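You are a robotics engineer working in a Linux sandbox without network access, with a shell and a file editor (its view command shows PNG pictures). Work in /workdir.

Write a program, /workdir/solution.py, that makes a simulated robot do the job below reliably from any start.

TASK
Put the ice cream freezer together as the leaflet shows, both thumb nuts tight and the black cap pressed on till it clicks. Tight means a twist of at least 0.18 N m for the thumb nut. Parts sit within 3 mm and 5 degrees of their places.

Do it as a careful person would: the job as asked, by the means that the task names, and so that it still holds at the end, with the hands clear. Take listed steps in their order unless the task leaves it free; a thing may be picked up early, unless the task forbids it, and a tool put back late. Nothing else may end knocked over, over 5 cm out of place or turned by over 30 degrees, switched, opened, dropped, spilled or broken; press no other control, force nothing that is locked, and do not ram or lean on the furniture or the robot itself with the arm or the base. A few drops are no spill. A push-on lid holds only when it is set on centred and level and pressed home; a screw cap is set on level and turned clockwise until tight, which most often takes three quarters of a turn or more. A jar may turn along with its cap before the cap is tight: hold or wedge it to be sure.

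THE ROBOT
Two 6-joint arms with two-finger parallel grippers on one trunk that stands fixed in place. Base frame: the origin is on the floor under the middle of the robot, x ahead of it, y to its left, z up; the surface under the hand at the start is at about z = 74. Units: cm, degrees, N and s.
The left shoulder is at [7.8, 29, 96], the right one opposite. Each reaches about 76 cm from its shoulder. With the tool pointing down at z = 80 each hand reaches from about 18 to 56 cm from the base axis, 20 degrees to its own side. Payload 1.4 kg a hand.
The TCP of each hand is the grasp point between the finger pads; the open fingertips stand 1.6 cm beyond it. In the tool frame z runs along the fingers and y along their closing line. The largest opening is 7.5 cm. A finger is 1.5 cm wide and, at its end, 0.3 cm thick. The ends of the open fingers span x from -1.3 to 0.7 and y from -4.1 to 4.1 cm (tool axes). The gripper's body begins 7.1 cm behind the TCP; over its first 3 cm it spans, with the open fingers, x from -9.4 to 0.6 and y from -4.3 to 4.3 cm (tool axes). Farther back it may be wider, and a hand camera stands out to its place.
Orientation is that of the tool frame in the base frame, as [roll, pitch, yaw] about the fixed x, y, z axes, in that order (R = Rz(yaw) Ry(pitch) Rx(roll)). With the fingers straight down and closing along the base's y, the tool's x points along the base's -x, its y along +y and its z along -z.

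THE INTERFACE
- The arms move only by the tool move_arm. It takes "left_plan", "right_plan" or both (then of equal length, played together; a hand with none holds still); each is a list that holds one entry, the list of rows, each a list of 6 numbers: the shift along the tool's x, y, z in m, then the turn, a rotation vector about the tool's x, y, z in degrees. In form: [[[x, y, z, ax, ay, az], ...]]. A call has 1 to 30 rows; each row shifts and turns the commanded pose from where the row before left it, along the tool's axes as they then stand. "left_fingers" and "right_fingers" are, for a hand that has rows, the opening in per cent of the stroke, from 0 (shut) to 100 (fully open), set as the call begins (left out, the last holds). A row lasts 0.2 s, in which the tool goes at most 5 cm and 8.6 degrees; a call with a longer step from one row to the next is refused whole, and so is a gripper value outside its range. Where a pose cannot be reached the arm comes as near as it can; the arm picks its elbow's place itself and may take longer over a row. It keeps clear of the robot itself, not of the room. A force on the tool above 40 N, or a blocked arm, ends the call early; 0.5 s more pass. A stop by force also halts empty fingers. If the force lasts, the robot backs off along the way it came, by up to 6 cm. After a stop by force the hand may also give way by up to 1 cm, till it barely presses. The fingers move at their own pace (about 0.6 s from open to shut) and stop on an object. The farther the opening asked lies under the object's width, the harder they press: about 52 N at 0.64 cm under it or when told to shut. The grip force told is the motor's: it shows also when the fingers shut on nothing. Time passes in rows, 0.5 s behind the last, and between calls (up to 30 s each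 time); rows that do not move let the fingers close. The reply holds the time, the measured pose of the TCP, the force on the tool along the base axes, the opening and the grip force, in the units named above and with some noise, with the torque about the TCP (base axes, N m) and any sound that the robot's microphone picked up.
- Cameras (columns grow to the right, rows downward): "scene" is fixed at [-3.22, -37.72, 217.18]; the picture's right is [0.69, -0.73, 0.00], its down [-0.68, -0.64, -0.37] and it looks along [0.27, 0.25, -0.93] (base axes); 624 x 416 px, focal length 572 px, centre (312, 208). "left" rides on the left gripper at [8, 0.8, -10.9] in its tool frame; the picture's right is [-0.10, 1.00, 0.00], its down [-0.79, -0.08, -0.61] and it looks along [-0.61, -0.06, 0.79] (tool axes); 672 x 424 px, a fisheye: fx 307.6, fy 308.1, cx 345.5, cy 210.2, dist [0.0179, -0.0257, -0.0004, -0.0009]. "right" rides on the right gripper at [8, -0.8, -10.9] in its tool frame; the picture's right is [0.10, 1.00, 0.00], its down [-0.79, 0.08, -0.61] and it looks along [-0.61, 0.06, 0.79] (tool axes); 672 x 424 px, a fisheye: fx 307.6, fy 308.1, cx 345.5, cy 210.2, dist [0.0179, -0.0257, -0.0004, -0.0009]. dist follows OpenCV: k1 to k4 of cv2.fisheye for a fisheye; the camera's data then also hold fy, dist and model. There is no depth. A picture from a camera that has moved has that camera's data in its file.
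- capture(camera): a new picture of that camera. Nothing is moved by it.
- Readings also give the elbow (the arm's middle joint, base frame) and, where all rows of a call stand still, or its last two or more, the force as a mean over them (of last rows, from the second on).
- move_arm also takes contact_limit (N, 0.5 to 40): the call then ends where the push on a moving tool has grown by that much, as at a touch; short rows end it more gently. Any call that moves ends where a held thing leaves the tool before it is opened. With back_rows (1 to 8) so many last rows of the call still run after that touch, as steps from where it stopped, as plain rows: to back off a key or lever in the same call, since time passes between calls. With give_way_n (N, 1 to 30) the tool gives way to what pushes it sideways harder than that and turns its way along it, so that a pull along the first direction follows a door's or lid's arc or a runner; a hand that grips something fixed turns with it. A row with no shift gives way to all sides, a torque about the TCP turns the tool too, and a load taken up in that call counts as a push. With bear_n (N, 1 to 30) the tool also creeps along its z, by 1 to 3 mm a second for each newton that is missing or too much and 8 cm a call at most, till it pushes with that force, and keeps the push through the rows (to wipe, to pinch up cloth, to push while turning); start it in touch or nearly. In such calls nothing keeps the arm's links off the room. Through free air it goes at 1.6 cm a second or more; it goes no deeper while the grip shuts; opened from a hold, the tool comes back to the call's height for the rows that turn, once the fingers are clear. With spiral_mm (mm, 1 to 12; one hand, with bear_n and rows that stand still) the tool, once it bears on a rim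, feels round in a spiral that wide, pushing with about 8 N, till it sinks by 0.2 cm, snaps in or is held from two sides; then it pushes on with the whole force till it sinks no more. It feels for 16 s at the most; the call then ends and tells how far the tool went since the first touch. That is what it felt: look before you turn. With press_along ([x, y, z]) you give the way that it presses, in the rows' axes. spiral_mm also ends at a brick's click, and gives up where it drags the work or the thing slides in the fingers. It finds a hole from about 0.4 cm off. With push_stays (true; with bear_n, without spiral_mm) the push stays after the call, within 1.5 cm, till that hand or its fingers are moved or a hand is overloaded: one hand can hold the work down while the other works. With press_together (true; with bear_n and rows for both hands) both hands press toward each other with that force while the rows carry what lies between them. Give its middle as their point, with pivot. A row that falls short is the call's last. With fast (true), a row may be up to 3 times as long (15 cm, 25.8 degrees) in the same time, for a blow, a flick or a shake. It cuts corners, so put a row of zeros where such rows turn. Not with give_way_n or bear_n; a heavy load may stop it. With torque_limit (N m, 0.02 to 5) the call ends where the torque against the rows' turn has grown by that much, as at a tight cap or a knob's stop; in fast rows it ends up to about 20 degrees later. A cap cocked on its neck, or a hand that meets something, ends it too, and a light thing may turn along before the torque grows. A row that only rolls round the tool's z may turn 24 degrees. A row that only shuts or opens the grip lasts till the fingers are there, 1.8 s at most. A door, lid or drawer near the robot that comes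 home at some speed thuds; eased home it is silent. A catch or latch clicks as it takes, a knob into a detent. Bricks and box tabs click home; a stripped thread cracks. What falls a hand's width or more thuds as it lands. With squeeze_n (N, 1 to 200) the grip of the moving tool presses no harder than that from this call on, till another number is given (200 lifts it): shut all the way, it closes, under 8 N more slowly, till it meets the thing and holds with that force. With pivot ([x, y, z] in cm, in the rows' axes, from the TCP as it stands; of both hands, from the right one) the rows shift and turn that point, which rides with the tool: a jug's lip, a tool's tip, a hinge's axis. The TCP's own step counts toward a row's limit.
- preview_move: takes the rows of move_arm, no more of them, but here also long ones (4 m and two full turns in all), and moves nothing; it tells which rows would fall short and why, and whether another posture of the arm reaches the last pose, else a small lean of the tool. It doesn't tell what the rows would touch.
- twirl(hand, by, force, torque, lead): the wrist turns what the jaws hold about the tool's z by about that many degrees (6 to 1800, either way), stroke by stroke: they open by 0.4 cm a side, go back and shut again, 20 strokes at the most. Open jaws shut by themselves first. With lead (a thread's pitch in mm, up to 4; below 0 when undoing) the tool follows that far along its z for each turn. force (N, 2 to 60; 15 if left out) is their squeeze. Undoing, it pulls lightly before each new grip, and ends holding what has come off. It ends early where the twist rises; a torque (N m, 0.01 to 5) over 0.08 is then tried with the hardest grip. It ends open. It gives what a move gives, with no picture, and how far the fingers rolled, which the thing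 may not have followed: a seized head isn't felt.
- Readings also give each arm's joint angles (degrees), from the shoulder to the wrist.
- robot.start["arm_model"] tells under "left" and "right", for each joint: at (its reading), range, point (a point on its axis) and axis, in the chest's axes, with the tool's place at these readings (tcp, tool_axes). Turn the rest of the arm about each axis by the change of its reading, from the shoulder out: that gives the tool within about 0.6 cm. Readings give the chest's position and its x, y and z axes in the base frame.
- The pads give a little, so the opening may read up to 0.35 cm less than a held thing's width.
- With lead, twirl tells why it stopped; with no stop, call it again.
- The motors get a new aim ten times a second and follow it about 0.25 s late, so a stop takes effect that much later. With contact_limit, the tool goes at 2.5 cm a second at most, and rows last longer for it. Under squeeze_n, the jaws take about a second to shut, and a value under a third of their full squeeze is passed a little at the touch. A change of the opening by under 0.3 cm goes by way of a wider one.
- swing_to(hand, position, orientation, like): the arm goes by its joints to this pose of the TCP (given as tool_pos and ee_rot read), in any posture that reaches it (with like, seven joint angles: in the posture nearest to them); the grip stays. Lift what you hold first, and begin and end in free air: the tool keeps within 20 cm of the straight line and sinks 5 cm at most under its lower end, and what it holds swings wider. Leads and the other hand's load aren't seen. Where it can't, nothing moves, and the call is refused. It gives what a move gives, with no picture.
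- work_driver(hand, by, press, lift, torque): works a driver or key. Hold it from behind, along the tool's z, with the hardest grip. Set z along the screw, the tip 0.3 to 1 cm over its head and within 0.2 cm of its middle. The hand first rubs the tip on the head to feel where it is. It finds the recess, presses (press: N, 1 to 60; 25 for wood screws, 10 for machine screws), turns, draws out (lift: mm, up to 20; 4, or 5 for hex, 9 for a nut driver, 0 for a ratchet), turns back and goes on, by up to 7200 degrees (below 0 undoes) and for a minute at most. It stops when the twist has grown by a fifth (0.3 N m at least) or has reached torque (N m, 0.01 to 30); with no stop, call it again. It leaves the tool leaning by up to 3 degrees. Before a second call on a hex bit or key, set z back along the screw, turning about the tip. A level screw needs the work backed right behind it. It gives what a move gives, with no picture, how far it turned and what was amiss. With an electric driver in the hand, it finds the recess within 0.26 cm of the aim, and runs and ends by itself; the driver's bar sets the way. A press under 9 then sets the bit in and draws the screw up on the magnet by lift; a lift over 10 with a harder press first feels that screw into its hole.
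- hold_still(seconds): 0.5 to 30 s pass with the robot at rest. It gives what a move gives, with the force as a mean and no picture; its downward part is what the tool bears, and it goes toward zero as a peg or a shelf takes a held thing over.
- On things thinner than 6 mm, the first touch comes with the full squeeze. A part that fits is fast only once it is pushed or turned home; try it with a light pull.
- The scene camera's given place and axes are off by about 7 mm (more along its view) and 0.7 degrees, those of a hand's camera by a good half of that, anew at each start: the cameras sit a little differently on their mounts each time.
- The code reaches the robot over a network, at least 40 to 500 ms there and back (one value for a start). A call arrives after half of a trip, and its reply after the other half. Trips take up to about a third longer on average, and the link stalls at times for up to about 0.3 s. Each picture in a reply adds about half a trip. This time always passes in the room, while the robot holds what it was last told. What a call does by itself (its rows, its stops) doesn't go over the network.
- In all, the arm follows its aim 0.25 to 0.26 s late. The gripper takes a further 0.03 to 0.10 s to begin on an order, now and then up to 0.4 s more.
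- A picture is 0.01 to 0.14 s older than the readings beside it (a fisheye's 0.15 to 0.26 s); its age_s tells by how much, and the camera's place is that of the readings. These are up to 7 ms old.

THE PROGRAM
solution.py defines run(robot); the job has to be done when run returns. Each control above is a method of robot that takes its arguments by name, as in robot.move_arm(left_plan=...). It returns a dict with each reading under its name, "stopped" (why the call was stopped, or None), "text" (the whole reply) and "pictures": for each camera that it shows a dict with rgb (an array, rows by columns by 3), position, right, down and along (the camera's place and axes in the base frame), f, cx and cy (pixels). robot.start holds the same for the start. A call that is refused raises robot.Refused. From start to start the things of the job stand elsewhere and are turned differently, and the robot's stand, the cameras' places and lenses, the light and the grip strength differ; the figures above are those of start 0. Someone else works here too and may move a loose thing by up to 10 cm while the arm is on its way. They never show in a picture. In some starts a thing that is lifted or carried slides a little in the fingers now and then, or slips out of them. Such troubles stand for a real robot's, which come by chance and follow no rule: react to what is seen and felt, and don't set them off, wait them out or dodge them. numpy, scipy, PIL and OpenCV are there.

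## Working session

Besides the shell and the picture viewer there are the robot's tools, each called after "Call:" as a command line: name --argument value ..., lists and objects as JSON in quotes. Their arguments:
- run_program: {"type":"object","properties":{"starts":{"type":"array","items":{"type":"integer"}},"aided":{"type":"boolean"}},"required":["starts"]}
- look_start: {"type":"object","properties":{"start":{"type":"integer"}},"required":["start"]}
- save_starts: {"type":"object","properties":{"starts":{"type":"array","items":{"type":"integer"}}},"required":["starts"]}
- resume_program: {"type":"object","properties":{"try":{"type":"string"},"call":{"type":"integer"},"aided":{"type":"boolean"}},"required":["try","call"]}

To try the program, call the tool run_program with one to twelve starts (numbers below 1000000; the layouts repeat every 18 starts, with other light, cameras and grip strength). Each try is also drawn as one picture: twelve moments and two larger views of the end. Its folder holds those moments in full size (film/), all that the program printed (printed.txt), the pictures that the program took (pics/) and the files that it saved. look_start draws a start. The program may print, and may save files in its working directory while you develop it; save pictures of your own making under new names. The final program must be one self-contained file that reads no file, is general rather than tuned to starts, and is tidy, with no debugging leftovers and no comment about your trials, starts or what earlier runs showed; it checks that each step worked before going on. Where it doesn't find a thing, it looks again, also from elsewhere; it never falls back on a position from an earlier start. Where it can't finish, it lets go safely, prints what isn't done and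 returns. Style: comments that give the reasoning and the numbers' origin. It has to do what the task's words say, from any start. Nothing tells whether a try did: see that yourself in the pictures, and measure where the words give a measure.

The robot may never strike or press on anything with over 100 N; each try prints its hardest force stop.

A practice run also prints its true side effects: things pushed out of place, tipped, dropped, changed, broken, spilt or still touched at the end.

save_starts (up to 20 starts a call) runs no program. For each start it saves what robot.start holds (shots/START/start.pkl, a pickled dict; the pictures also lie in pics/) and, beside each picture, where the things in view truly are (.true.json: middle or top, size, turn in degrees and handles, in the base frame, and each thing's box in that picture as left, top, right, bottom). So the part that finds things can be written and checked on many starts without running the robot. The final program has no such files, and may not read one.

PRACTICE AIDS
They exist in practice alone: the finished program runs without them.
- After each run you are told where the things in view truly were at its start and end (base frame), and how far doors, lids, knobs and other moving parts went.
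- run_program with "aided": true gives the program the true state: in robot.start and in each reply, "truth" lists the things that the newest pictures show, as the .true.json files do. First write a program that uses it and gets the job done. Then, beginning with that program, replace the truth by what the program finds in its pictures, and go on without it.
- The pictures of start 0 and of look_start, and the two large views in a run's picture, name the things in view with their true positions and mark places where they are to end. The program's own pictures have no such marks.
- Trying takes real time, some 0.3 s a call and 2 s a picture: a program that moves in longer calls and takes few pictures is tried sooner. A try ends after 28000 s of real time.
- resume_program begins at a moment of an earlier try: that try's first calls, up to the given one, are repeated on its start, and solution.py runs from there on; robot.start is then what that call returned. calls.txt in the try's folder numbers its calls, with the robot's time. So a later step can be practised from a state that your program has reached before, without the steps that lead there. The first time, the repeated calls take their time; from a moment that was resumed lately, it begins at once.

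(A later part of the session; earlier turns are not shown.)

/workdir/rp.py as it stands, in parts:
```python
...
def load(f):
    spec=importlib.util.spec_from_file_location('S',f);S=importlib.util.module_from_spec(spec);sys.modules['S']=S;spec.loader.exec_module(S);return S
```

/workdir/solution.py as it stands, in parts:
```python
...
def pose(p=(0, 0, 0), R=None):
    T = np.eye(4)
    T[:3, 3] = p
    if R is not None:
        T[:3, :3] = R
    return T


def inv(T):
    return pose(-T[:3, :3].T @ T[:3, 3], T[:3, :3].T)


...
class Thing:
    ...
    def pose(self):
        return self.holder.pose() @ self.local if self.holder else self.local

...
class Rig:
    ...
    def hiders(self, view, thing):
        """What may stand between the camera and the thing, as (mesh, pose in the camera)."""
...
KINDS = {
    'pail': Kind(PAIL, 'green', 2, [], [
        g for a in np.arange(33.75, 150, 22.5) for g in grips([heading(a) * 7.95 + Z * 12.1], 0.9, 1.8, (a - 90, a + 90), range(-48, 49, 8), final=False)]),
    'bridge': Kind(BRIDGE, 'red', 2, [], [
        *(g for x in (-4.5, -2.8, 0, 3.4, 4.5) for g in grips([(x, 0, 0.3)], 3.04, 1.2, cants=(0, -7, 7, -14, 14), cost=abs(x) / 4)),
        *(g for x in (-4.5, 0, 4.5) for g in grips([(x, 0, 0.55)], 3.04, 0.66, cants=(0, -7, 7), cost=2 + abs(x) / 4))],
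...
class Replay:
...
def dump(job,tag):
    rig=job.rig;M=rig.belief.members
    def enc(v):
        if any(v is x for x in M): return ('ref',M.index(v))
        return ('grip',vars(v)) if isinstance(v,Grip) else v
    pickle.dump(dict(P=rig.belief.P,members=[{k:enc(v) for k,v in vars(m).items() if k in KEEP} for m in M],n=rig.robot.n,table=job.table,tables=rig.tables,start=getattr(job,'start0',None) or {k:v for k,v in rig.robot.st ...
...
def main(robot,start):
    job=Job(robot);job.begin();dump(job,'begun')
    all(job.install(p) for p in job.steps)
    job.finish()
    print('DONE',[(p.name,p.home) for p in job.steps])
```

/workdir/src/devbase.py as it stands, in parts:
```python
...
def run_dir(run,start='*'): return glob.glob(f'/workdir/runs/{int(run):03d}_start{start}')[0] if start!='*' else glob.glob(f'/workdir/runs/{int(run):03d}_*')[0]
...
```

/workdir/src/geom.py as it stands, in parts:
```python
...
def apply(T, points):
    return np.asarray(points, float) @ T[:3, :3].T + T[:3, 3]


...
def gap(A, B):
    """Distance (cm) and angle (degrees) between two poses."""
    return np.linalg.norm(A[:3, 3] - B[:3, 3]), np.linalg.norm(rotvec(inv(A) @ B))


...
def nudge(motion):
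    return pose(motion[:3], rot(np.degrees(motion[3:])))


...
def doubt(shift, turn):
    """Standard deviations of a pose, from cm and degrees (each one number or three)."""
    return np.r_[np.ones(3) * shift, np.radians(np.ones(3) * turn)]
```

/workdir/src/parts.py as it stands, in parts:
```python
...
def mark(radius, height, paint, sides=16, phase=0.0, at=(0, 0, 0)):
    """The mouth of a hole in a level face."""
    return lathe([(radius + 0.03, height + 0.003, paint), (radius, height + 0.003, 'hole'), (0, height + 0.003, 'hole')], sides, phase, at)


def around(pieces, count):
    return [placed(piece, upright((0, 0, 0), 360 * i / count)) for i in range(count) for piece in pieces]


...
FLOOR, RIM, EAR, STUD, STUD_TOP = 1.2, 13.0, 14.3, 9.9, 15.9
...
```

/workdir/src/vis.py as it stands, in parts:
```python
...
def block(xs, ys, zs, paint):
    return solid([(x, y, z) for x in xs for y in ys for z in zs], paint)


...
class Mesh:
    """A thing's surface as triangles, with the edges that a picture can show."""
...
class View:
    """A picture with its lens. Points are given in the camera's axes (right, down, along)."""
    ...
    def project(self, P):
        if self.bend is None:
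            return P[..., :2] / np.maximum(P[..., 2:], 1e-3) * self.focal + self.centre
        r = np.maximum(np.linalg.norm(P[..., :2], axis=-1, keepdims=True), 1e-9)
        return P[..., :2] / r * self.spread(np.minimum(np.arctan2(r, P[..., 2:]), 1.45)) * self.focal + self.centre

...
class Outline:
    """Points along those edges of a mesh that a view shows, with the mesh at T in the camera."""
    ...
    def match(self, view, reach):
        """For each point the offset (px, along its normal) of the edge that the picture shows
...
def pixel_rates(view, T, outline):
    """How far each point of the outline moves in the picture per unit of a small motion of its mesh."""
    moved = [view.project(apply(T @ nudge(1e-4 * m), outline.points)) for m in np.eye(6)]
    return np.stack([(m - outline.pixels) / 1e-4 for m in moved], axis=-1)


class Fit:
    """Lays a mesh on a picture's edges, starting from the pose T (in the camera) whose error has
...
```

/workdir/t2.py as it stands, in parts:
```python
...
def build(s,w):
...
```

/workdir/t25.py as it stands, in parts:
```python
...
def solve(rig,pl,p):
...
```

View /tmp/m.png

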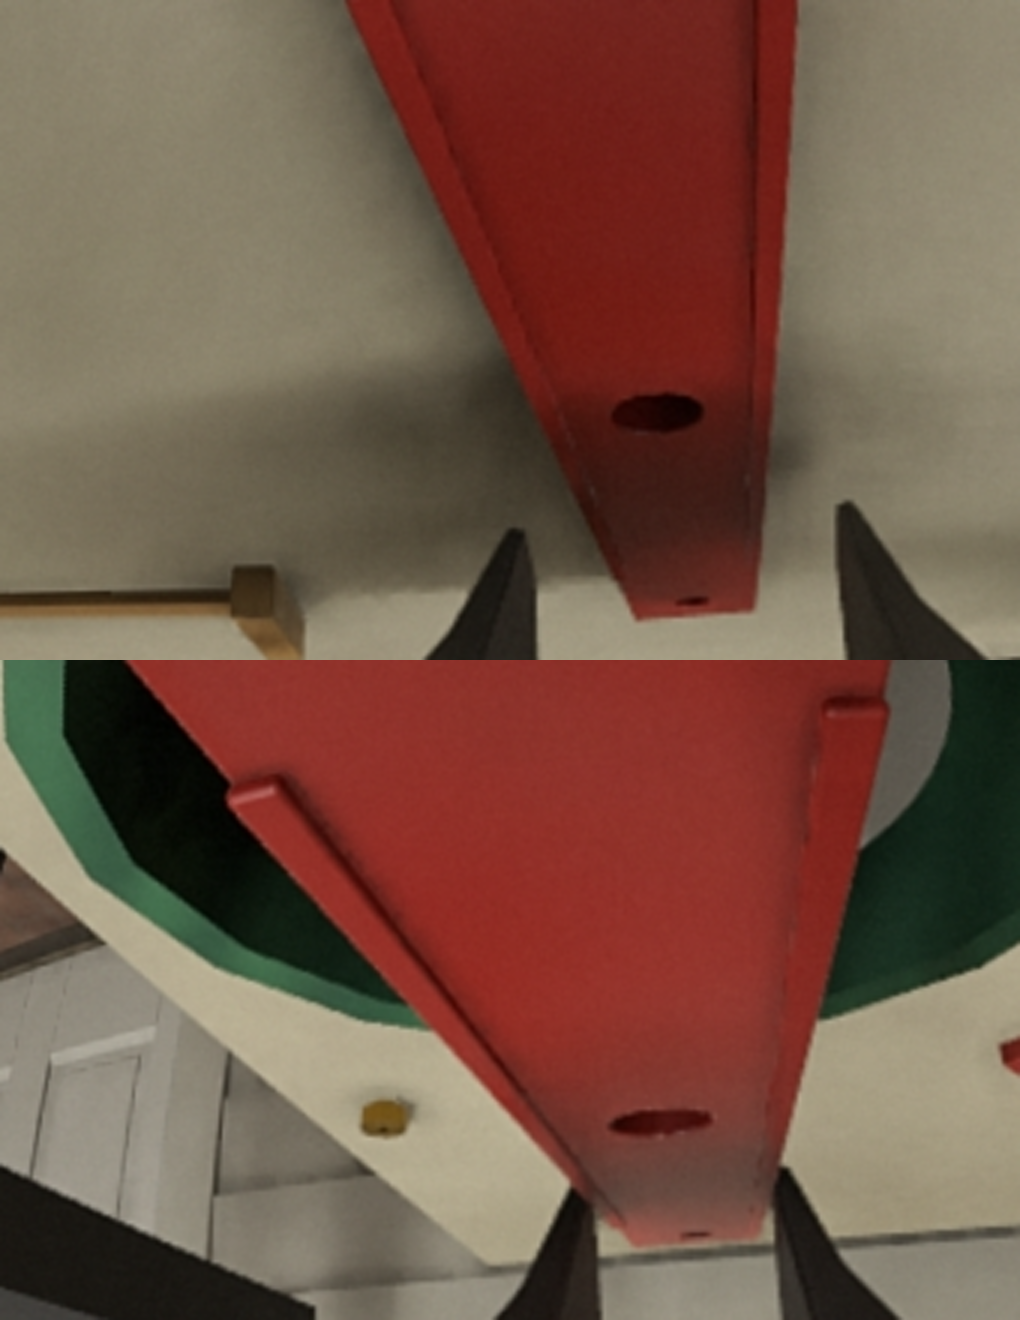

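```bash
cd /workdir && cat t53.py && cat src/arm.py
```

```text
from rp import load
S=load('solution.py');import sys,os,time
os.chdir('/tmp');R=S.Replay(int(sys.argv[1]),int(sys.argv[2]));t=time.time()
try: S.main(R,int(sys.argv[2]))
except SystemExit as e: print(e,time.time()-t)
class Trouble(Exception):
    """A step did not work out."""


class Arm:
    """One arm. Its readings come from the motors; the true joint angles differ from them by an
    offset, a sag under the hand's weight, play in the gears and a small wobble, and its foot sits
    a little askew. All of that is estimated."""

    def __init__(self, rig, side):
        self.rig, self.side, belief = rig, side, rig.belief
        start = rig.robot.start
        self.chain = Chain(start['arm_model'][side], np.array(start['chest position']))
        self.foot = Thing(belief, side + ' foot', None, None, pose(self.chain.base), doubt(0.7, (0.9, 0.9, 0)))
        self.slot = belief.claim(self, np.r_[1.2, 1, 1, 2.5, 2.5, 2.5, np.repeat([0.25, 0.03, WOBBLE], 6)])
        self.errors = np.r_[np.zeros(6), SAG, PLAY, np.zeros(6)]
        self.play, self.q, self.width, self.halted, self.failures = np.zeros(6), None, None, False, []
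        self.hand = Thing(belief, side + ' hand', None, self)
        self.read(start)
        self.aim, self.bias, self.way = self.reading, np.zeros(6), np.zeros(6)
        self.mount = inv(self.reading) @ View(start['pictures'][side]).pose
        self.camera = Thing(belief, side + ' camera', None, self, self.mount, doubt(0.6, 0.35))

    def read(self, reply):
        side = self.side
        self.reading = pose(reply[side + '_tool_pos'], Rotation.from_euler('xyz', reply[side + '_ee_rot'], degrees=True).as_matrix())
        self.force, self.torque = np.array(reply[side + '_contact_force']), np.array(reply[side + '_ft_torque'])
        self.grip = reply[side + '_gripper_force']
        if self.width != reply[side + '_gripper_width']:
            self.width = reply[side + '_gripper_width']
            self.fingers = Mesh(*finger_pieces(self.width), PALM)
            self.hand.mesh = Mesh(*finger_pieces(self.width), PALM, *WRIST)
        # The pose is told more finely than the joint angles, so these are worked back from it.
        told, q = np.array(reply[side + '_joint angles'])[self.chain.used], self.chain.inverse(self.reading)
        q = q if np.abs(q - told).max() < 1 else told
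        travel = np.zeros(6) if self.q is None else q - self.q
        travel = np.sign(travel) * np.maximum(np.abs(travel) - 0.06, 0)  # less the readings' noise
        self.q, self.play = q, np.clip(self.play - travel / 0.15, -1, 1)
        keep = np.r_[np.ones(18), np.exp(-np.abs(travel) / 0.7)]
        belief = self.rig.belief
        self.errors = self.errors * keep
        belief.P[self.slot] *= keep[:, None]
        belief.P[:, self.slot] *= keep
        belief.loosen(self.slot, np.r_[0.01 * np.sqrt(np.abs(travel)), np.zeros(12), WOBBLE * np.sqrt(1 - keep[18:] ** 2)])
        self.absorb(0)

    def basis(self, q):
        """The joints' errors (degrees) per unit of each unknown."""
        T, points, axes = self.chain.links(q)
        lever = np.sum(axes * np.cross(apply(T, [-3.5, 0, -9.5]) - points, -Z), axis=1)
        return np.hstack([np.eye(6), np.diag(lever / 30), np.diag(self.play), np.eye(6)])

    def absorb(self, change):
        self.errors = self.errors + change
        B = self.basis(self.q)
        self.skew = self.foot.pose() @ pose(-self.chain.base)
        T, points, axes = self.chain.links(self.q + B @ self.errors)
        self.true = self.skew @ T
        self.screws = adjoint(self.skew) @ np.radians(np.vstack([np.cross(points, axes).T, axes.T])) @ B

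    def pose(self):
        return self.true

    def rates(self):
        J = self.foot.rates()
        J[:, self.slot] = self.screws
        return J

    def pose_at(self, q):
        """Where the tool truly is at these readings."""
        return self.skew @ self.chain.forward(q + self.basis(q) @ self.errors)

    def joints_for(self, T):
        """The readings at which the tool is truly at T."""
        q = self.chain.inverse(inv(self.skew) @ T)
        if np.isnan(q).any():
            raise Trouble('a pose lies beyond the %s arm' % self.side)
        return q - self.basis(q - self.errors[:6]) @ self.errors

    def posture(self, T):
        """For one pose or many: the readings there, roughly, and how many degrees they keep from the
        nearest joint limit (below 0: out of reach)."""
        q = np.nan_to_num(self.chain.inverse(inv(self.skew) @ T), nan=-999) - self.errors[:6]
        # The elbow is straight at 14 degrees; near that the arm cannot be steered outward.
        return q, np.minimum(np.minimum(q - self.chain.low, self.chain.high - q).min(axis=-1), (q[..., 2] - 22) / 2)

    def slack(self, T):
        return self.posture(T)[1]

    def bodies(self):
        """The hand and, as stout blocks, the links: (mesh, pose)."""
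        joints = apply(self.skew, self.chain.links(self.q)[1])
        corners = block(*[(-4.3, 4.3)] * 3, 'black')[0]
        links = Mesh(*(solid(np.vstack([a + corners, b + corners]), 'black') for a, b in zip(joints, joints[1:])))
        return [(self.hand.mesh, self.pose()), (links, np.eye(4))]

    def send(self, aims, fingers=None, **options):
        """Plays these commanded poses, a row each, or more where the step is too long for one."""
        if fingers is not None:
            options[self.side + '_fingers'] = float(np.clip(100 * fingers / 7.5, 0, 100))
        poses = [self.aim]
        for T in aims:
            start, (far, angle) = poses[-1], gap(poses[-1], T)
            count = int(max(1, np.ceil(far / 4.8), np.ceil(angle / 8.4)))
            poses += [between(start, T, (i + 1) / count) for i in range(count)]
        for first in range(0, len(poses) - 1, 30):
            some = poses[first:first + 31]
            rows = [[float(v) for v in (*step[:3, 3] / 100, *rotvec(step))] for step in (inv(A) @ B for A, B in zip(some, some[1:]))]
            reply = self.rig.call('move_arm', **{self.side + '_plan': [rows]}, **options)
            self.halted = reply['stopped'] or next((key for key in reply if 'out of reach' in key), None)
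            self.aim = self.reading if self.halted else some[-1]
            if self.halted:
                break

    def follow(self, path, rest=2, free=True, push=0.0, **options):
        """Takes the joints through these readings. Friction makes each joint trail its command by
        a dead band, so the command leads by that much in the way the joint goes. What is left
        over at the end of a free move (the load, a command that a stop has shifted) is learnt.
        push: the command leads by so much more that the tool presses straight down with this force."""
        T, points, axes = self.chain.links(path[-1])
        lead = np.degrees(np.sum(axes * np.cross((T[:3, 3] - points) / 100, -Z * push), axis=1) / STIFFNESS)
        aims, last, way = [], self.q - lead, self.way.copy()
        for q in path:
            way, last = np.clip(way + (q - last) / 0.12, -1, 1), q
            aims.append(self.chain.forward(q + self.bias + DEAD_BAND * way + lead))
        self.send(aims + aims[-1:] * rest, **options)
        self.way = way
        if free and not self.halted:
            # Loads account for 2 degrees at most. More would come from a touch, and press ever harder.
            self.bias = np.clip(self.bias + 0.6 * np.clip(path[-1] - self.q, -1.5, 1.5) * np.abs(way), -2.2, 2.2)

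    def ease(self):
        """Stops pressing on anything, so that the hand does not spring away when it lets go."""
        self.way = np.zeros(6)
        self.follow([self.q], free=False)

    def jaws(self, width, squeeze=200):
        self.send([self.aim] * 2, fingers=width, squeeze_n=squeeze)

    def line(self, poses, pace):
        """The readings along straight lines through these true poses, pace cm apart at most."""
        path, last = [], self.pose()
        for T in poses:
            far, angle = gap(last, T)
            count = int(max(1, np.ceil(far / pace), np.ceil(angle / min(6, 2 * pace + 2))))
            path += [self.joints_for(between(last, T, (i + 1) / count)) for i in range(count)]
            last = T
        return path

    def glide(self, *poses, pace=3.0, **options):
        self.follow(self.line(poses, pace), **options)


DEAD_BAND = np.array([0.14, 0.8, 0.38, 0.32, 0.24, 0.24])  # degrees, from slow sweeps of each joint
STIFFNESS = np.array([80, 80, 80, 14, 10, 10])  # N m per radian, from pressing on the table
# Fitted to camera poses all over the table: degrees per 30 cm of the hand's lever, and half the play.
SAG, PLAY = np.array([0, 0.35, 0, 0.9, 1.1, 0.1]), np.array([0.14, 0.04, 0, 0, 0.06, 0.04])
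WOBBLE = 0.08  # degrees that a joint may lie off after a move, beyond what is modelled


class Rig:
    """The robot, with both arms, its cameras and what is known of them."""

    def __init__(self, robot):
        self.robot, self.belief, self.parts, self.tables, self.heard = robot, Belief(), [], {}, ''
        self.left, self.right = self.arms = [Arm(self, 'left'), Arm(self, 'right')]
        self.scene = Thing(self.belief, 'scene camera', None, None, View(robot.start['pictures']['scene']).pose, doubt((0.7, 0.7, 1.5), 0.7))

    def call(self, name, **arguments):
        try:
            reply = getattr(self.robot, name)(**arguments)
        except self.robot.Refused as refusal:
            raise Trouble('the robot refused a move: %s' % refusal)
        self.heard += str(reply.get('heard', ''))
        for arm in self.arms:
            arm.read(reply)
        return reply

    def other(self, arm):
        return self.arms[arm is self.left]

    def view(self, arm, pictures=None):
        """A picture from the arm's camera or (None) the scene's, with the robot itself masked out."""
        name = arm.side if arm else 'scene'
        view = View((pictures or self.robot.capture(camera=name)['pictures'])[name])
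        view.arm, view.camera, view.whole = arm, arm.camera if arm else self.scene, view.free
        C = inv(view.camera.pose())
        bodies = [body for other in self.arms for body in ([(arm.fingers, arm.pose())] if other is arm else other.bodies())]
        view.free = view.free * (cv2.dilate(sum(shadow(view, mesh, C @ T) for mesh, T in bodies), np.ones((7, 7), np.uint8)) == 0)
        if name not in self.tables:
            self.tables[name] = table_colour(view)
        view.table = self.tables[name]
        return view

    def kept(self, view):
        """Lets the view stay of use when the arm has moved on: the filter keeps where its camera was."""
        if view.arm:
            view.camera = Thing(self.belief, 'earlier camera', None, view.camera)
            view.camera.pass_to(None)
        return view

    def hiders(self, view, thing):
        """What may stand between the camera and the thing, as (mesh, pose in the camera)."""
        C = inv(view.camera.pose())
        middle = apply(C @ thing.pose(), thing.mesh.middle)
        found = []
        for other in self.parts:
            if other is not thing and other.seen:
                U = C @ other.pose()
                m = apply(U, other.mesh.middle)
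                along = np.clip(m @ unit(middle), 0, np.linalg.norm(middle))
                if np.linalg.norm(m - along * unit(middle)) < other.mesh.radius + thing.mesh.radius:
                    found.append((other.mesh, U))
        return found

    def sight(self, view, thing, jumps=(), need=0.55):
        """Looks for the thing where it is believed to be, and takes in what the picture shows. jumps:
        covariances of sudden moves that it may have made; one counts if it explains the picture
        clearly better. Gives the fit; its 'good' tells whether the thing was there."""
        camera = view.camera
        H = self.belief.against(thing, camera)
        T, S, others = inv(camera.pose()) @ thing.pose(), self.belief.covariance(H), self.hiders(view, thing)
        fit, leap = Fit(view, thing.mesh, T, S, others), 0
        for jump in jumps:
            if fit.support > 0.85 and fit.surprise < 3:
                break
            wide = Fit(view, thing.mesh, T, S + jump, others)
            if wide.support > fit.support + 0.06 or (fit.surprise > 4.5 and wide.support > fit.support - 0.02):
                fit, leap = wide, jump
        fit.good, fit.leapt = fit.support >= need and fit.surprise < 6, np.any(leap)
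        if fit.good:
            self.belief.P[thing.slot, thing.slot] += leap
            self.belief.settle(H, fit.motion, fit.information)
        return fit

    def calibrate(self, view):
        """The fingers' outline in the camera's own picture tells how it sits on its mount."""
        arm, free = view.arm, view.free
        view.free, view.maps = view.whole.copy(), {}
        view.free[285:] = 0  # lower down the picture shows the palm, which is modelled only roughly
        H = self.belief.against(arm.hand, arm.camera)
        fit = Fit(view, arm.fingers, inv(arm.camera.local), self.belief.covariance(H), rims_only=True)
        if fit.support > 0.5:
            self.belief.settle(H, fit.motion, fit.information)
        view.free, view.maps = free, {}
        return fit
```

```bash
cd /workdir && cat src/search.py src/find.py src/geom.py
```

```text
# Colours against the table's, as bounds on log(red / green), log(blue / green) and log(brightness).
PAINTS = {
    'red': ((0.38, 3), (-0.45, 0.5), (-2.4, 0)), 'green': ((-2, -0.17), (-0.6, 0.05), (-2.6, 0)),
    'brass': ((0.05, 0.42), (-1.6, -0.4), (-1.8, 0.2)), 'wood': ((0.08, 0.45), (-0.6, -0.1), (-1.7, 0.1)),
    'black': ((-0.14, 0.14), (-0.12, 0.22), (-3, -0.8)), 'iron': ((-0.1, 0.1), (-0.08, 0.2), (-1.7, -0.4)),
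    'tin': ((-0.12, 0.08), (0.035, 0.35), (-1.8, 0.6)), 'table': ((-0.07, 0.06), (-0.07, 0.16), (-0.8, 0.8))}
REACH = np.stack(np.meshgrid(np.arange(17, 80), np.arange(-52, 72), TABLE), axis=-1)[:, :, 0]  # the table within the arms' reach, by cm


def colour_features(view):
    L = np.log(view.tone + 6)
    return np.dstack([L[..., 0] - L[..., 1], L[..., 2] - L[..., 1], L.mean(axis=2)])


def table_colour(view):
    """The median over the table's middle, which is mostly bare."""
    pixels = view.project(apply(inv(view.camera.pose()), REACH[17:-17, 6:-20].reshape(-1, 3)))
    return np.median(sample(colour_features(view), pixels[view.usable(pixels)]), axis=0)


def paint_map(view, paint):
    """How well each pixel has that colour, from 0 to 1."""
    if paint not in view.maps:
        low, high = np.array(PAINTS[paint], np.float32).T
        f = colour_features(view) - view.table
        inside = np.minimum(f - low, high - f) / np.float32([0.05, 0.05, 0.2])
        view.maps[paint] = np.clip(0.5 + inside.min(axis=2), 0, 1).astype(np.float32) * view.free
    return view.maps[paint]


def sightings(view, kind, rests, known, near, radius):
    """Where the picture may show a part of this kind lying in one of the rests, as (score, pose). Wherever
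    its colour shows, the part is tried at every shift and yaw, and scored by how well its outline lies on
    edges and its faces have their colours. known: bodies in the camera that are accounted for."""
    mesh, C, found = kind.mesh, inv(view.camera.pose()), []
    key = paint_map(view, kind.paint).copy()
    for body in known:
        key[cv2.dilate(shadow(view, *body), np.ones((3, 3), np.uint8)) > 0] = 0
    tile = int(1.5 + 0.8 * mesh.radius)
    count = int(np.ceil(tile / np.clip(mesh.radius / 12, 0.25, 0.8)))
    step = tile / count
    shifts = np.stack(np.meshgrid(*[(np.arange(count) - (count - 1) / 2) * step] * 2, 0), axis=-1).reshape(-1, 3)
    spots, materials, normals = mesh.spots
    fine, places = cv2.resize(REACH, None, fx=3, fy=3), REACH[::tile, ::tile]
    pixels = view.project(apply(C, fine))
    bare, shown = (cv2.GaussianBlur(np.float32(m * view.usable(pixels)), (0, 0), 9 + 2 * mesh.radius)[1::3 * tile, 1::3 * tile]
                   for m in (sample(paint_map(view, 'table'), pixels), 1))
    likely_places = (bare > 0.25 * shown) & (np.linalg.norm((places - near)[..., :2], axis=-1) < radius)
    for rest in rests:
        # Polished tin mirrors the table, and shows a colour of its own only where it faces up.
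        paints = np.where((materials == 'mirror') & (normals @ rest[2, :3] > 0.5), 'tin', materials)
        # The colour's share round each place, seen at the height where the part has it.
        height = apply(rest, spots[paints == kind.paint])[:, 2].mean() - TABLE
        pixels = view.project(apply(C, fine + Z * height))
        share = cv2.GaussianBlur(sample(key, pixels) * view.usable(pixels), (0, 0), 1.4 * mesh.radius)
        share = cv2.dilate(share, np.ones((3 * tile, 3 * tile)))[1::3 * tile, 1::3 * tile]
        for place in places[likely_places & (share > 0.05)]:
            spread = int(np.clip(round(0.55 * step * view.focal[0] / np.linalg.norm(apply(C, place))), 1, 4))
            moves, best = (shifts @ C[:3, :3].T)[:, None], (0.2, None)
            for yaw in kind.yaws(rest, 1.8 * step):
                T = upright([*place[:2], 0], yaw) @ rest
                skin = apply(C @ T, spots)
                shown = first_hit(unit(skin), [(mesh, C @ T), *known]) > np.linalg.norm(skin, axis=1) - 0.05
                shown &= view.usable(view.project(skin)) & np.isin(paints, list(PAINTS))
                if np.sum(shown & (paints == kind.paint)) < 4:
                    continue
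                colours = np.hstack([sample(key if paint == kind.paint else paint_map(view, paint), view.project(skin[shown & (paints == paint)] + moves))
                                     for paint in set(paints[shown])]).mean(axis=1)
                likely = np.nonzero(colours > 0.35)[0]
                outline = len(likely) and Outline(view, mesh, C @ T, known, spacing=max(2.5, 1.8 * spread))
                if outline and outline.strong.sum() >= 8:
                    pixels = view.project(apply(C @ T, outline.points[outline.strong]) + moves[likely])
                    scores = edge_scores(view, pixels, outline.normals[outline.strong], spread) * np.sqrt(colours[likely])
                    if scores.max() > best[0]:
                        best = scores.max(), shifted(T, shifts[likely[scores.argmax()]])
            if best[1] is not None:
                found.append(best)
    apart = []
    for score, T in sorted(found, key=lambda f: -f[0]):
        if all(gap(T, U)[0] > 0.6 * mesh.radius or abs(T[2, 2] - U[2, 2]) > 0.5 for _, U in apart):
            apart.append((score, T))
    return apart[:4]


def ends_agree(view, T, others):
    """Whether the view shows the canister this way round (T: in the camera), from -1 to 1. Its ends
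    have the same outline, but the mouth shows the tin's colour while the bottom mirrors the table."""
    vote = 0
    for height, outward in ((0, -1), (11.2, 1)):
        ring = apply(T, [2 * heading(yaw) + Z * height for yaw in range(0, 360, 20)])
        pixels = view.project(ring)
        shown = (unit(ring) @ T[:3, 2] * outward < -0.2) & view.usable(pixels) & (first_hit(unit(ring), others) > np.linalg.norm(ring, axis=1))
        vote += outward * np.mean(shown * (2 * sample(paint_map(view, 'tin'), pixels) - 1))
    return vote
STANDING = doubt((2, 2, 0.02), (0.15, 0.15, 10))
FALLEN = doubt((2, 2, 0.1), (4, 4, 10))
LEANING = doubt((2, 2, 0.6), (8, 8, 10))
SEATED = doubt((0.2, 0.2, 0.6), (4, 4, 10))


class Finder:
    """Finds parts on the table. The leaflet's drawings and the walls can pass for a part in one picture,
    so a part counts as found only when pictures from two different places agree on it; from three,
    if it lies beyond this x, toward the leaflet."""

    def __init__(self, rig, beyond=np.inf):
        self.rig, self.beyond, self.views, self.leads, self.hunches = rig, beyond, [], {}, []

    def add(self, view):
        """Takes a view in; the parts already known tell where its camera is."""
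        self.views.append(self.rig.kept(view))
        for part in self.rig.parts:
            if part.seen and part.holder is None:
                self.rig.sight(view, part)

    def find(self, part, fallen, radius, seats=()):
        """Tries the likeliest places on the table within radius of where the part last was, and these
        poses on the pail. fallen: whether it may lie otherwise than it was laid out."""
        rig, leads, last, rests = self.rig, [], part.pose(), part.kind.rests[:None if fallen else 1]
        for view in self.views:
            C, key = inv(view.camera.pose()), (view, part.name, fallen, radius)
            if key not in self.leads:
                known = [(p.mesh, C @ p.pose()) for p in rig.parts if p.seen and p.holder is not part]
                self.leads[key] = [(score, C @ T) for score, T in sightings(view, part.kind, rests, known, last[:3, 3], radius)]
            leads += [(score, view, U) for score, T in self.leads[key] for U in twins(part, inv(C) @ T)]
        saved, best, done = rig.belief.saved(), (0, None), []
        for score, source, T in sorted(leads, key=lambda t: -t[0])[:16] + [(1, None, T) for T in seats]:
            if score < 0.6 * best[0] or any(gap(T, U)[0] < 1 and abs(T[2, 2] - U[2, 2]) < 0.5 for U in done):
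                continue
            if source:
                self.lay(part, source, T, rests, last, fallen)
            else:
                part.put(rig.parts[0], inv(rig.parts[0].pose()) @ T, SEATED)
            merit = self.test(part, source)
            print('     try', part.name, f'{score:.2f}', source and self.views.index(source), p6(T), '->', f'{merit:.2f}', np.array(self.marks), self.extra)  # dev
            if merit > 0:
                done.append(part.pose())
            if merit > best[0]:
                best = merit, rig.belief.saved()
            rig.belief.restore(saved)
        if best[1]:
            rig.belief.restore(best[1])
            part.seen = True

    def lay(self, part, source, T, rests, last, fallen):
        """Supposes the part where the source shows it. That camera may have been put right since, so
        the part is laid back on the table. If it fell, it may lean on a neighbour."""
        rest = min(rests, key=lambda R: np.linalg.norm(R[2, :3] - T[2, :3]) + 0.1 * abs(R[2, 3] - T[2, 3]))
        eye, middle = source.camera.pose()[:3, 3], apply(T, part.mesh.middle)
        middle = eye + (middle - eye) * (apply(rest, part.mesh.middle)[2] - eye[2]) / (middle[2] - eye[2])
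        T, standing = upright([*middle[:2], 0], yaw_of(T @ inv(rest))) @ rest, abs(rest[2, 2]) > 0.9
        part.put(None, min(T @ part.kind.alike, key=lambda U: gap(U, last)[1]) if standing else T, np.zeros(6))
        others = [(p.mesh, p.pose()) for p in self.rig.parts if p.seen and p.holder is None]
        leaning = fallen and part.kind.gates and distances(apply(T, part.mesh.cloud), others, 1, floor=0).min() < 0.8
        part.loosen(LEANING if leaning else STANDING if standing and not (fallen and part.name == 'bridge') else FALLEN, pose(middle))

    def test(self, part, source):
        """How well the views agree with the part as supposed, or 0."""
        supports, fits = {}, []
        self.marks, self.extra = [], ''  # dev
        for view in sorted(self.views[::-1], key=lambda v: v is not source):
            fit = self.rig.sight(view, part)
            self.marks.append(fit.support * (fit.share > 0.4))  # dev
            if view is source and not fit.good:
                return 0
            if fit.share > 0.4 and fit.count >= 12:
                supports[view.camera] = max(supports.get(view.camera, 0), fit.good * fit.support)
                fits += [fit] * bool(fit.good)
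        agree = [(support, camera.pose()[:3, 3]) for camera, support in supports.items() if support > 0.7]
        taken = source and any(np.linalg.norm(p.middle() - part.middle()) < 0.8 * min(p.mesh.half.max(), part.mesh.half.max())
                               for p in self.rig.parts if p.seen and p.kind.grips and p.holder is None)
        if taken or len(agree) <= sum(support == 0 for support in supports.values()):
            return 0
        groups = combinations(agree, 2 + (part.middle()[0] > self.beyond))
        merit = max((np.mean([support for support, _ in group]) for group in groups if pdist([eye for _, eye in group]).min() > 5), default=0)
        # Of a real part, over 80 per cent of the outline lies on edges; of a look-alike, under 70. But the
        # standing canister's wall mirrors the table and hardly shows against it.
        sure = merit > (0.7 if part.name == 'canister' and tilt_of(part.pose()) < 45 else 0.79)
        if sure and part.name == 'canister':
            sure = sum(ends_agree(view, inv(view.camera.pose()) @ part.pose(), self.rig.hiders(view, part)) for view in self.views) > 0.5
        if sure and part.name == 'pail':  # only its ears tell its yaw: they score 0.8 where they are, 0.4 at most elsewhere
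            ears = np.hstack([fit.agrees[np.hypot(*fit.outline.points[:, :2].T) > 8.8] for fit in fits])
            self.extra = f'ears {len(ears)} {ears.mean():.2f}'  # dev
            sure = ears.mean() > 0.6
        if sure:
            return (merit + np.mean([support for support, _ in agree])) / 2
        self.hunches.append((max(support for support, _ in agree), part, part.middle()))
        return 0


def twins(part, T):
    """T and the poses in which the part has much the same outline: the pail turned by any number of
    its 16 staves, and the lying canister end for end."""
    if part.name == 'pail':
        return [T @ upright((0, 0, 0), yaw) for yaw in np.arange(0, 180, 22.5)]
    return [T] + [turned(T, T[:3, 0] * 180, apply(T, part.mesh.middle))] * (part.name == 'canister' and bool(tilt_of(T) > 45))
from collections import namedtuple
from copy import copy
from functools import cache, cached_property
from itertools import combinations, product

import cv2
import numpy as np
from scipy.spatial import ConvexHull, cKDTree
from scipy.spatial.distance import pdist
from scipy.spatial.transform import Rotation

X, Y, Z = np.eye(3)


def unit(v):
    return v / np.maximum(np.linalg.norm(v, axis=-1, keepdims=True), 1e-12)


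def rot(vector):
    """Rotation matrix of a rotation vector in degrees."""
    return cv2.Rodrigues(np.radians(np.asarray(vector, float)))[0]


def rotvec(R):
    return Rotation.from_matrix(R[:3, :3]).as_rotvec(degrees=True)


def pose(p=(0, 0, 0), R=None):
    T = np.eye(4)
    T[:3, 3] = p
    if R is not None:
        T[:3, :3] = R
    return T


def inv(T):
    return pose(-T[:3, :3].T @ T[:3, 3], T[:3, :3].T)


def apply(T, points):
    return np.asarray(points, float) @ T[:3, :3].T + T[:3, 3]


def shifted(T, by):
    return pose(by) @ T


def turned(T, vector, about):
    R = rot(vector)
    return pose(about - R @ about, R) @ T


def upright(p, yaw=0.0):
    return pose(p, rot(Z * yaw))


def yaw_of(T):
    return np.degrees(np.arctan2(T[1, 0], T[0, 0]))


def tilt_of(T):
    return np.degrees(np.arccos(np.clip(T[2, 2], -1, 1)))


def wrap(angle, period=360.0):
    return (angle + period / 2) % period - period / 2


def heading(yaw):
    return np.array([np.cos(np.radians(yaw)), np.sin(np.radians(yaw)), 0.0])


def between(A, B, t):
    """The pose a share t of the way from A to B."""
    return pose(A[:3, 3] + t * (B[:3, 3] - A[:3, 3]), A[:3, :3] @ rot(t * rotvec(inv(A) @ B)))


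def gap(A, B):
    """Distance (cm) and angle (degrees) between two poses."""
    return np.linalg.norm(A[:3, 3] - B[:3, 3]), np.linalg.norm(rotvec(inv(A) @ B))


def hand_down(yaw=0.0, lean=0.0, roll=0.0):
    """Tool axes with the fingers down and the camera behind them as seen along yaw; then the
    fingers lean forward by lean, and the hand rolls about them by roll."""
    return rot(Z * yaw) @ np.diag([-1.0, 1, -1]) @ rot(-Y * lean) @ rot(Z * roll)


class Chain:
    """Kinematics of one arm, from the robot's own arm model. Joint angles are in degrees."""

    def __init__(self, model, chest):
        used = [0, 1, 3, 4, 5, 6]  # the third entry of the model is no joint on this arm
        self.used = used
        self.points = np.array(model['point'])[used] + chest
        self.axes = unit(np.array(model['axis'])[used])
        self.at = np.array(model['at'])[used]
        self.tool = pose(np.array(model['tcp']) + chest, Rotation.from_matrix(np.array(model['tool_axes']).T).as_matrix())
        self.low, self.high = np.array(model['range'])[used].T
        # Restate the model in the posture with the upper arm upright and the fingers down.
        rest = np.array([0.0, 0, 90, 90, 90, 0])
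        self.tool, self.points, self.axes = self.links(rest)
        self.axes, self.at = np.round(self.axes), rest
        self.tool[:3, :3] = np.round(self.tool[:3, :3])
        self.base = self.points[0]
        self.points[:, 1] = self.tool[1, 3] = self.base[1]
        self.wrist = apply(inv(self.tool), [self.points[5, 0], self.base[1], self.points[4, 2]])

    def links(self, q):
        """Tool pose, and a point and the direction of each joint's axis."""
        M, points, axes = np.eye(4), [], []
        for p, a, angle in zip(self.points, self.axes, q - self.at):
            points.append(apply(M, p))
            axes.append(M[:3, :3] @ a)
            M = M @ turned(np.eye(4), a * angle, p)
        return M @ self.tool, np.array(points), np.array(axes)

    def forward(self, q):
        return self.links(q)[0]

    def inverse(self, T):
        """Joint angles (elbow up) for one tool pose or many; not a number beyond the arm's length."""
        x, y, z = np.moveaxis(T[..., :3, :3] @ self.wrist + T[..., :3, 3] - self.base, -1, 0)
        swing = np.arctan2(y, x)
        R, c, s = T[..., :3, :3] @ self.tool[:3, :3].T, np.cos(swing)[..., None], np.sin(swing)[..., None]
        ahead, across = c * R[..., 0, :] + s * R[..., 1, :], c * R[..., 1, :] - s * R[..., 0, :]
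        pitch, side = np.arctan2(ahead[..., 2], R[..., 2, 2]), -np.arcsin(np.clip(across[..., 2], -1, 1))
        roll = np.arctan2(across[..., 0], across[..., 1])
        shoulder, elbow, knuckle, cross = (self.points[[1, 2, 3, 4]] - self.base)[:, [0, 2]]
        drop = knuckle[1] - cross[1]
        out, up = np.hypot(x, y) + drop * np.sin(pitch) - shoulder[0], z + drop * np.cos(pitch) - shoulder[1]
        upper, fore, d = np.linalg.norm(elbow - shoulder), np.linalg.norm(knuckle - elbow), np.hypot(out, up)
        d = np.where((abs(upper - fore) < d) & (d < upper + fore), d, np.nan)
        lift = np.arctan2(out, up) - np.arccos((upper**2 + d**2 - fore**2) / (2 * upper * d))
        bend = np.arccos((d**2 - upper**2 - fore**2) / (2 * upper * fore)) - np.arctan2(*(knuckle - elbow))
        turns = [swing * self.axes[0, 2], lift, bend, pitch - lift - bend, side * self.axes[4, 0], roll * self.axes[5, 2]]
        return self.at + np.degrees(np.stack(turns, axis=-1))


def adjoint(T):
    """Restates a small motion (shift in cm, turn in rad) from the axes of T in those that T is given in."""
    A = np.zeros((6, 6))
    A[:3, :3] = A[3:, 3:] = T[:3, :3]
    A[:3, 3:] = np.cross(T[:3, 3], T[:3, :3].T).T
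    return A


def nudge(motion):
    return pose(motion[:3], rot(np.degrees(motion[3:])))


def motion_of(T):
    return np.r_[T[:3, 3], np.radians(rotvec(T))]


def doubt(shift, turn):
    """Standard deviations of a pose, from cm and degrees (each one number or three)."""
    return np.r_[np.ones(3) * shift, np.radians(np.ones(3) * turn)]
```

```bash
cd /workdir && cp solution.py old/dev036.py && cat rp.py && cat > t55.py <<'E'
# collect close sightings from a log: t55.py RUN START
from rp import load
S=load('old/dev036.py');import sys,os,time,pickle,io,contextlib
import numpy as np
run,st=int(sys.argv[1]),int(sys.argv[2])
os.makedirs('/tmp/sh',exist_ok=True);os.chdir('/tmp/sh');R=S.Replay(run,st);out=[]
def note(rig,v,fits):
    if not v.arm: return
    for t,f in fits.items():
        if f.good and f.count>30:
            out.append(dict(name=t.name,n=rig.robot.n,run=run,st=st,side=v.arm.side,held=isinstance(t.holder,S.Arm),T=S.inv(v.camera.pose())@t.pose(),support=f.support,count=f.count,
              free=np.packbits(v.free),hiders=[(next(k for k,K in S.KINDS.items() if K.mesh is m),U) for m,U in rig.hiders(v,t)]))
S.note=note;S.dump=lambda *a:None
with contextlib.redirect_stdout(io.StringIO()):
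    try: S.main(R,st)
    except SystemExit as e: print(e,file=sys.stderr)
pickle.dump(out,open(f'/tmp/sh/s{run}_{st}.pkl','wb'));print(run,st,len(out))
E
(for s in 12 19 20; do python3 t55.py 36 $s; done) & (for s in 21 23; do python3 t55.py 36 $s; done; timeout 200 python3 t55.py 36 14) ; wait
```

```text
"""replay: python3 rp.py FILE RUN START  (runs main on the log, dropping to a hook at the end)"""
import sys,os,importlib.util,traceback
def load(f):
    spec=importlib.util.spec_from_file_location('S',f);S=importlib.util.module_from_spec(spec);sys.modules['S']=S;spec.loader.exec_module(S);return S
36 21 277
36 12 331
36 19 352
36 23 301
36 20 402replay differs at 447: move_arm None vs capture left
```

```bash
cd /workdir && sed -i 's/^def note(rig,v,fits):/def note(rig,v,fits):\n    if len(sys.argv)>3 and rig.robot.n>int(sys.argv[3]): raise SystemExit("cut")/' t55.py && python3 t55.py 36 14 203
cat > t56.py <<'E'
# refine a part's shape from the close sightings
from rp import load
S=load('old/dev036.py');import sys,glob,pickle,cv2
import numpy as np
from S import *
def sights(name,step=1):
    out=[]
    for f in sorted(glob.glob('/tmp/sh/s*.pkl')):
        D=[d for d in pickle.load(open(f,'rb')) if d['name']==name]
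        if not D: continue
        L=pickle.load(open(run_dir(D[0]['run'],D[0]['st'])+'/log.pkl','rb'))
        last=None
        for d in D:
            if last is not None and gap(d['T'],last)[0]<0.7 and gap(d['T'],last)[1]<4: continue
            last=d['T']
            p=dict(L[d['n']][2]['pictures'][d['side']]);p['rgb']=cv2.imdecode(p['rgb'],1)
            v=View(p);v.free=np.unpackbits(d['free'])[:v.free.size].reshape(v.free.shape);d['view']=v
            d['hid']=[(KINDS[k].mesh,U) for k,U in d['hiders']];out.append(d)
    return out[::step]
def rates_theta(make,th,mesh,o):
    # outline points as blends of the mesh's vertices
    a,b=mesh.points[mesh.ends[:,0]],mesh.points[mesh.ends[:,1]];e=b-a
    t=np.clip(np.einsum('nej,ej->ne',o.points[:,None]-a,e)/np.maximum((e*e).sum(1),1e-12),0,1)
    d=np.linalg.norm(o.points[:,None]-a-t[...,None]*e,axis=2);k=d.argmin(1);t=t[np.arange(len(k)),k][:,None]
    return [D[mesh.ends[k,0]]*(1-t)+D[mesh.ends[k,1]]*t for D in make]
def refine(name,build,th,free,its=6,step=1,sel=lambda d:True,D=None):
    D=D or [d for d in sights(name,step) if sel(d)];print(len(D),'sightings')
    for it in range(its):
        mesh=build(**th);dP=[(build(**{**th,k:th[k]+1e-3}).points-mesh.points)/1e-3 for k in free]
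        N=np.eye(len(free))/0.3**2;g=np.zeros(len(free));sup=[]
        for d in D:
            v=d['view'];f=Fit(v,mesh,d['T'],np.diag(doubt(0.15,0.7)**2),d['hid'])
            if f.count<20: continue
            d['T']=d['T']@nudge(f.motion);sup.append(f.support);d['sup']=f.support
            o=Outline(v,mesh,d['T'],d['hid'])
            if len(o.pixels)<20: continue
            off,clear=o.match(v,3 if it<its-2 else 2)
            A=np.einsum('ni,nij->nj',o.normals,pixel_rates(v,d['T'],o))
            B=np.stack([np.sum(o.normals*(v.project(apply(d['T'],o.points+1e-4*r))-o.pixels),1)/1e-4 for r in rates_theta(dP,th,mesh,o)],1)
            w=clear*np.where(o.strong,1,.5)/(1+(off/0.8)**2)/(1+len(off)/60)/0.3**2
            Haa=A.T@(A*w[:,None])+np.diag(1/doubt(0.3,1.5)**2);Hab=A.T@(B*w[:,None])
            N+=B.T@(B*w[:,None])-Hab.T@np.linalg.solve(Haa,Hab);g+=B.T@(w*off)-Hab.T@np.linalg.solve(Haa,A.T@(w*off))
        s=np.linalg.solve(N,g)
        print(it,'support %.3f low %.2f'%(np.mean(sup),np.percentile(sup,10)),' '.join(f'{k}={th[k]:.3f}' for k in free),flush=True)
        for k,x in zip(free,s): th[k]+=x
    print('sd',np.sqrt(np.diag(np.linalg.inv(N))).round(3).tolist());return th,D
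def draw(D,mesh,k=2):
    ims=[]
    for d in D:
        im=cv2.resize(d['view'].rgb[:,:,::-1],None,fx=k,fy=k,interpolation=cv2.INTER_CUBIC)
        for p in Outline(d['view'],mesh,d['T'],d['hid'],5).pixels: cv2.circle(im,tuple(np.round(((p+.5)*k-.5)*4).astype(int)),3,(0,255,255),-1,cv2.LINE_AA,2)
        ims.append(im)
    cv2.imwrite('/tmp/m.png',np.vstack(ims))
if __name__=='__main__':
    def bridge(L,W,H,RL,RI,RO,RH,hole,eye):
        return Mesh(block((-L,L),(-W,W),(0,H),'red'),mark(hole,H,'red'),*around([mark(eye,H,'red',at=(STUD,0,0)),block((-RL,RL),(RI,W+RO),(H,H+RH),'red')],2))
    th=dict(L=11.28,W=1.5,H=0.78,RL=7,RI=1.24,RO=0.0,RH=0.07,hole=0.59,eye=0.38)
    th,D=refine('bridge',bridge,th,list(th),its=10,sel=lambda d:np.linalg.norm(d['T'][:3,3])<22)
    draw([d for d in D if d['st']==14][-3:],bridge(**th))
E
time python3 t56.py
```

```text
36 14 128
111 sightings
0 support 0.802 low 0.73 L=11.280 W=1.500 H=0.780 RL=7.000 RI=1.240 RO=0.000 RH=0.070 hole=0.590 eye=0.380
1 support 0.825 low 0.76 L=11.278 W=1.497 H=0.766 RL=7.016 RI=1.237 RO=0.006 RH=0.039 hole=0.604 eye=0.389
2 support 0.829 low 0.76 L=11.290 W=1.501 H=0.762 RL=7.024 RI=1.236 RO=0.005 RH=0.017 hole=0.610 eye=0.392
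3 support 0.827 low 0.76 L=11.297 W=1.505 H=0.759 RL=7.027 RI=1.237 RO=0.004 RH=0.008 hole=0.612 eye=0.394
4 support 0.829 low 0.76 L=11.300 W=1.507 H=0.757 RL=7.028 RI=1.238 RO=0.004 RH=0.005 hole=0.613 eye=0.394
5 support 0.829 low 0.77 L=11.303 W=1.508 H=0.757 RL=7.031 RI=1.239 RO=0.004 RH=0.003 hole=0.613 eye=0.393
6 support 0.829 low 0.76 L=11.303 W=1.509 H=0.756 RL=7.031 RI=1.240 RO=0.004 RH=0.003 hole=0.613 eye=0.393
7 support 0.829 low 0.76 L=11.304 W=1.509 H=0.755 RL=7.032 RI=1.241 RO=0.004 RH=0.003 hole=0.613 eye=0.393
8 support 0.828 low 0.76 L=11.303 W=1.509 H=0.754 RL=7.033 RI=1.241 RO=0.004 RH=0.003 hole=0.613 eye=0.393
9 support 0.827 low 0.76 L=11.304 W=1.509 H=0.752 RL=7.033 RI=1.240 RO=0.003 RH=0.003 hole=0.613 eye=0.393
sd [0.004, 0.001, 0.002, 0.005, 0.001, 0.001, 0.001, 0.002, 0.001]cut

real	1m7.626s
user	2m4.216s
sys	0m1.355s
```

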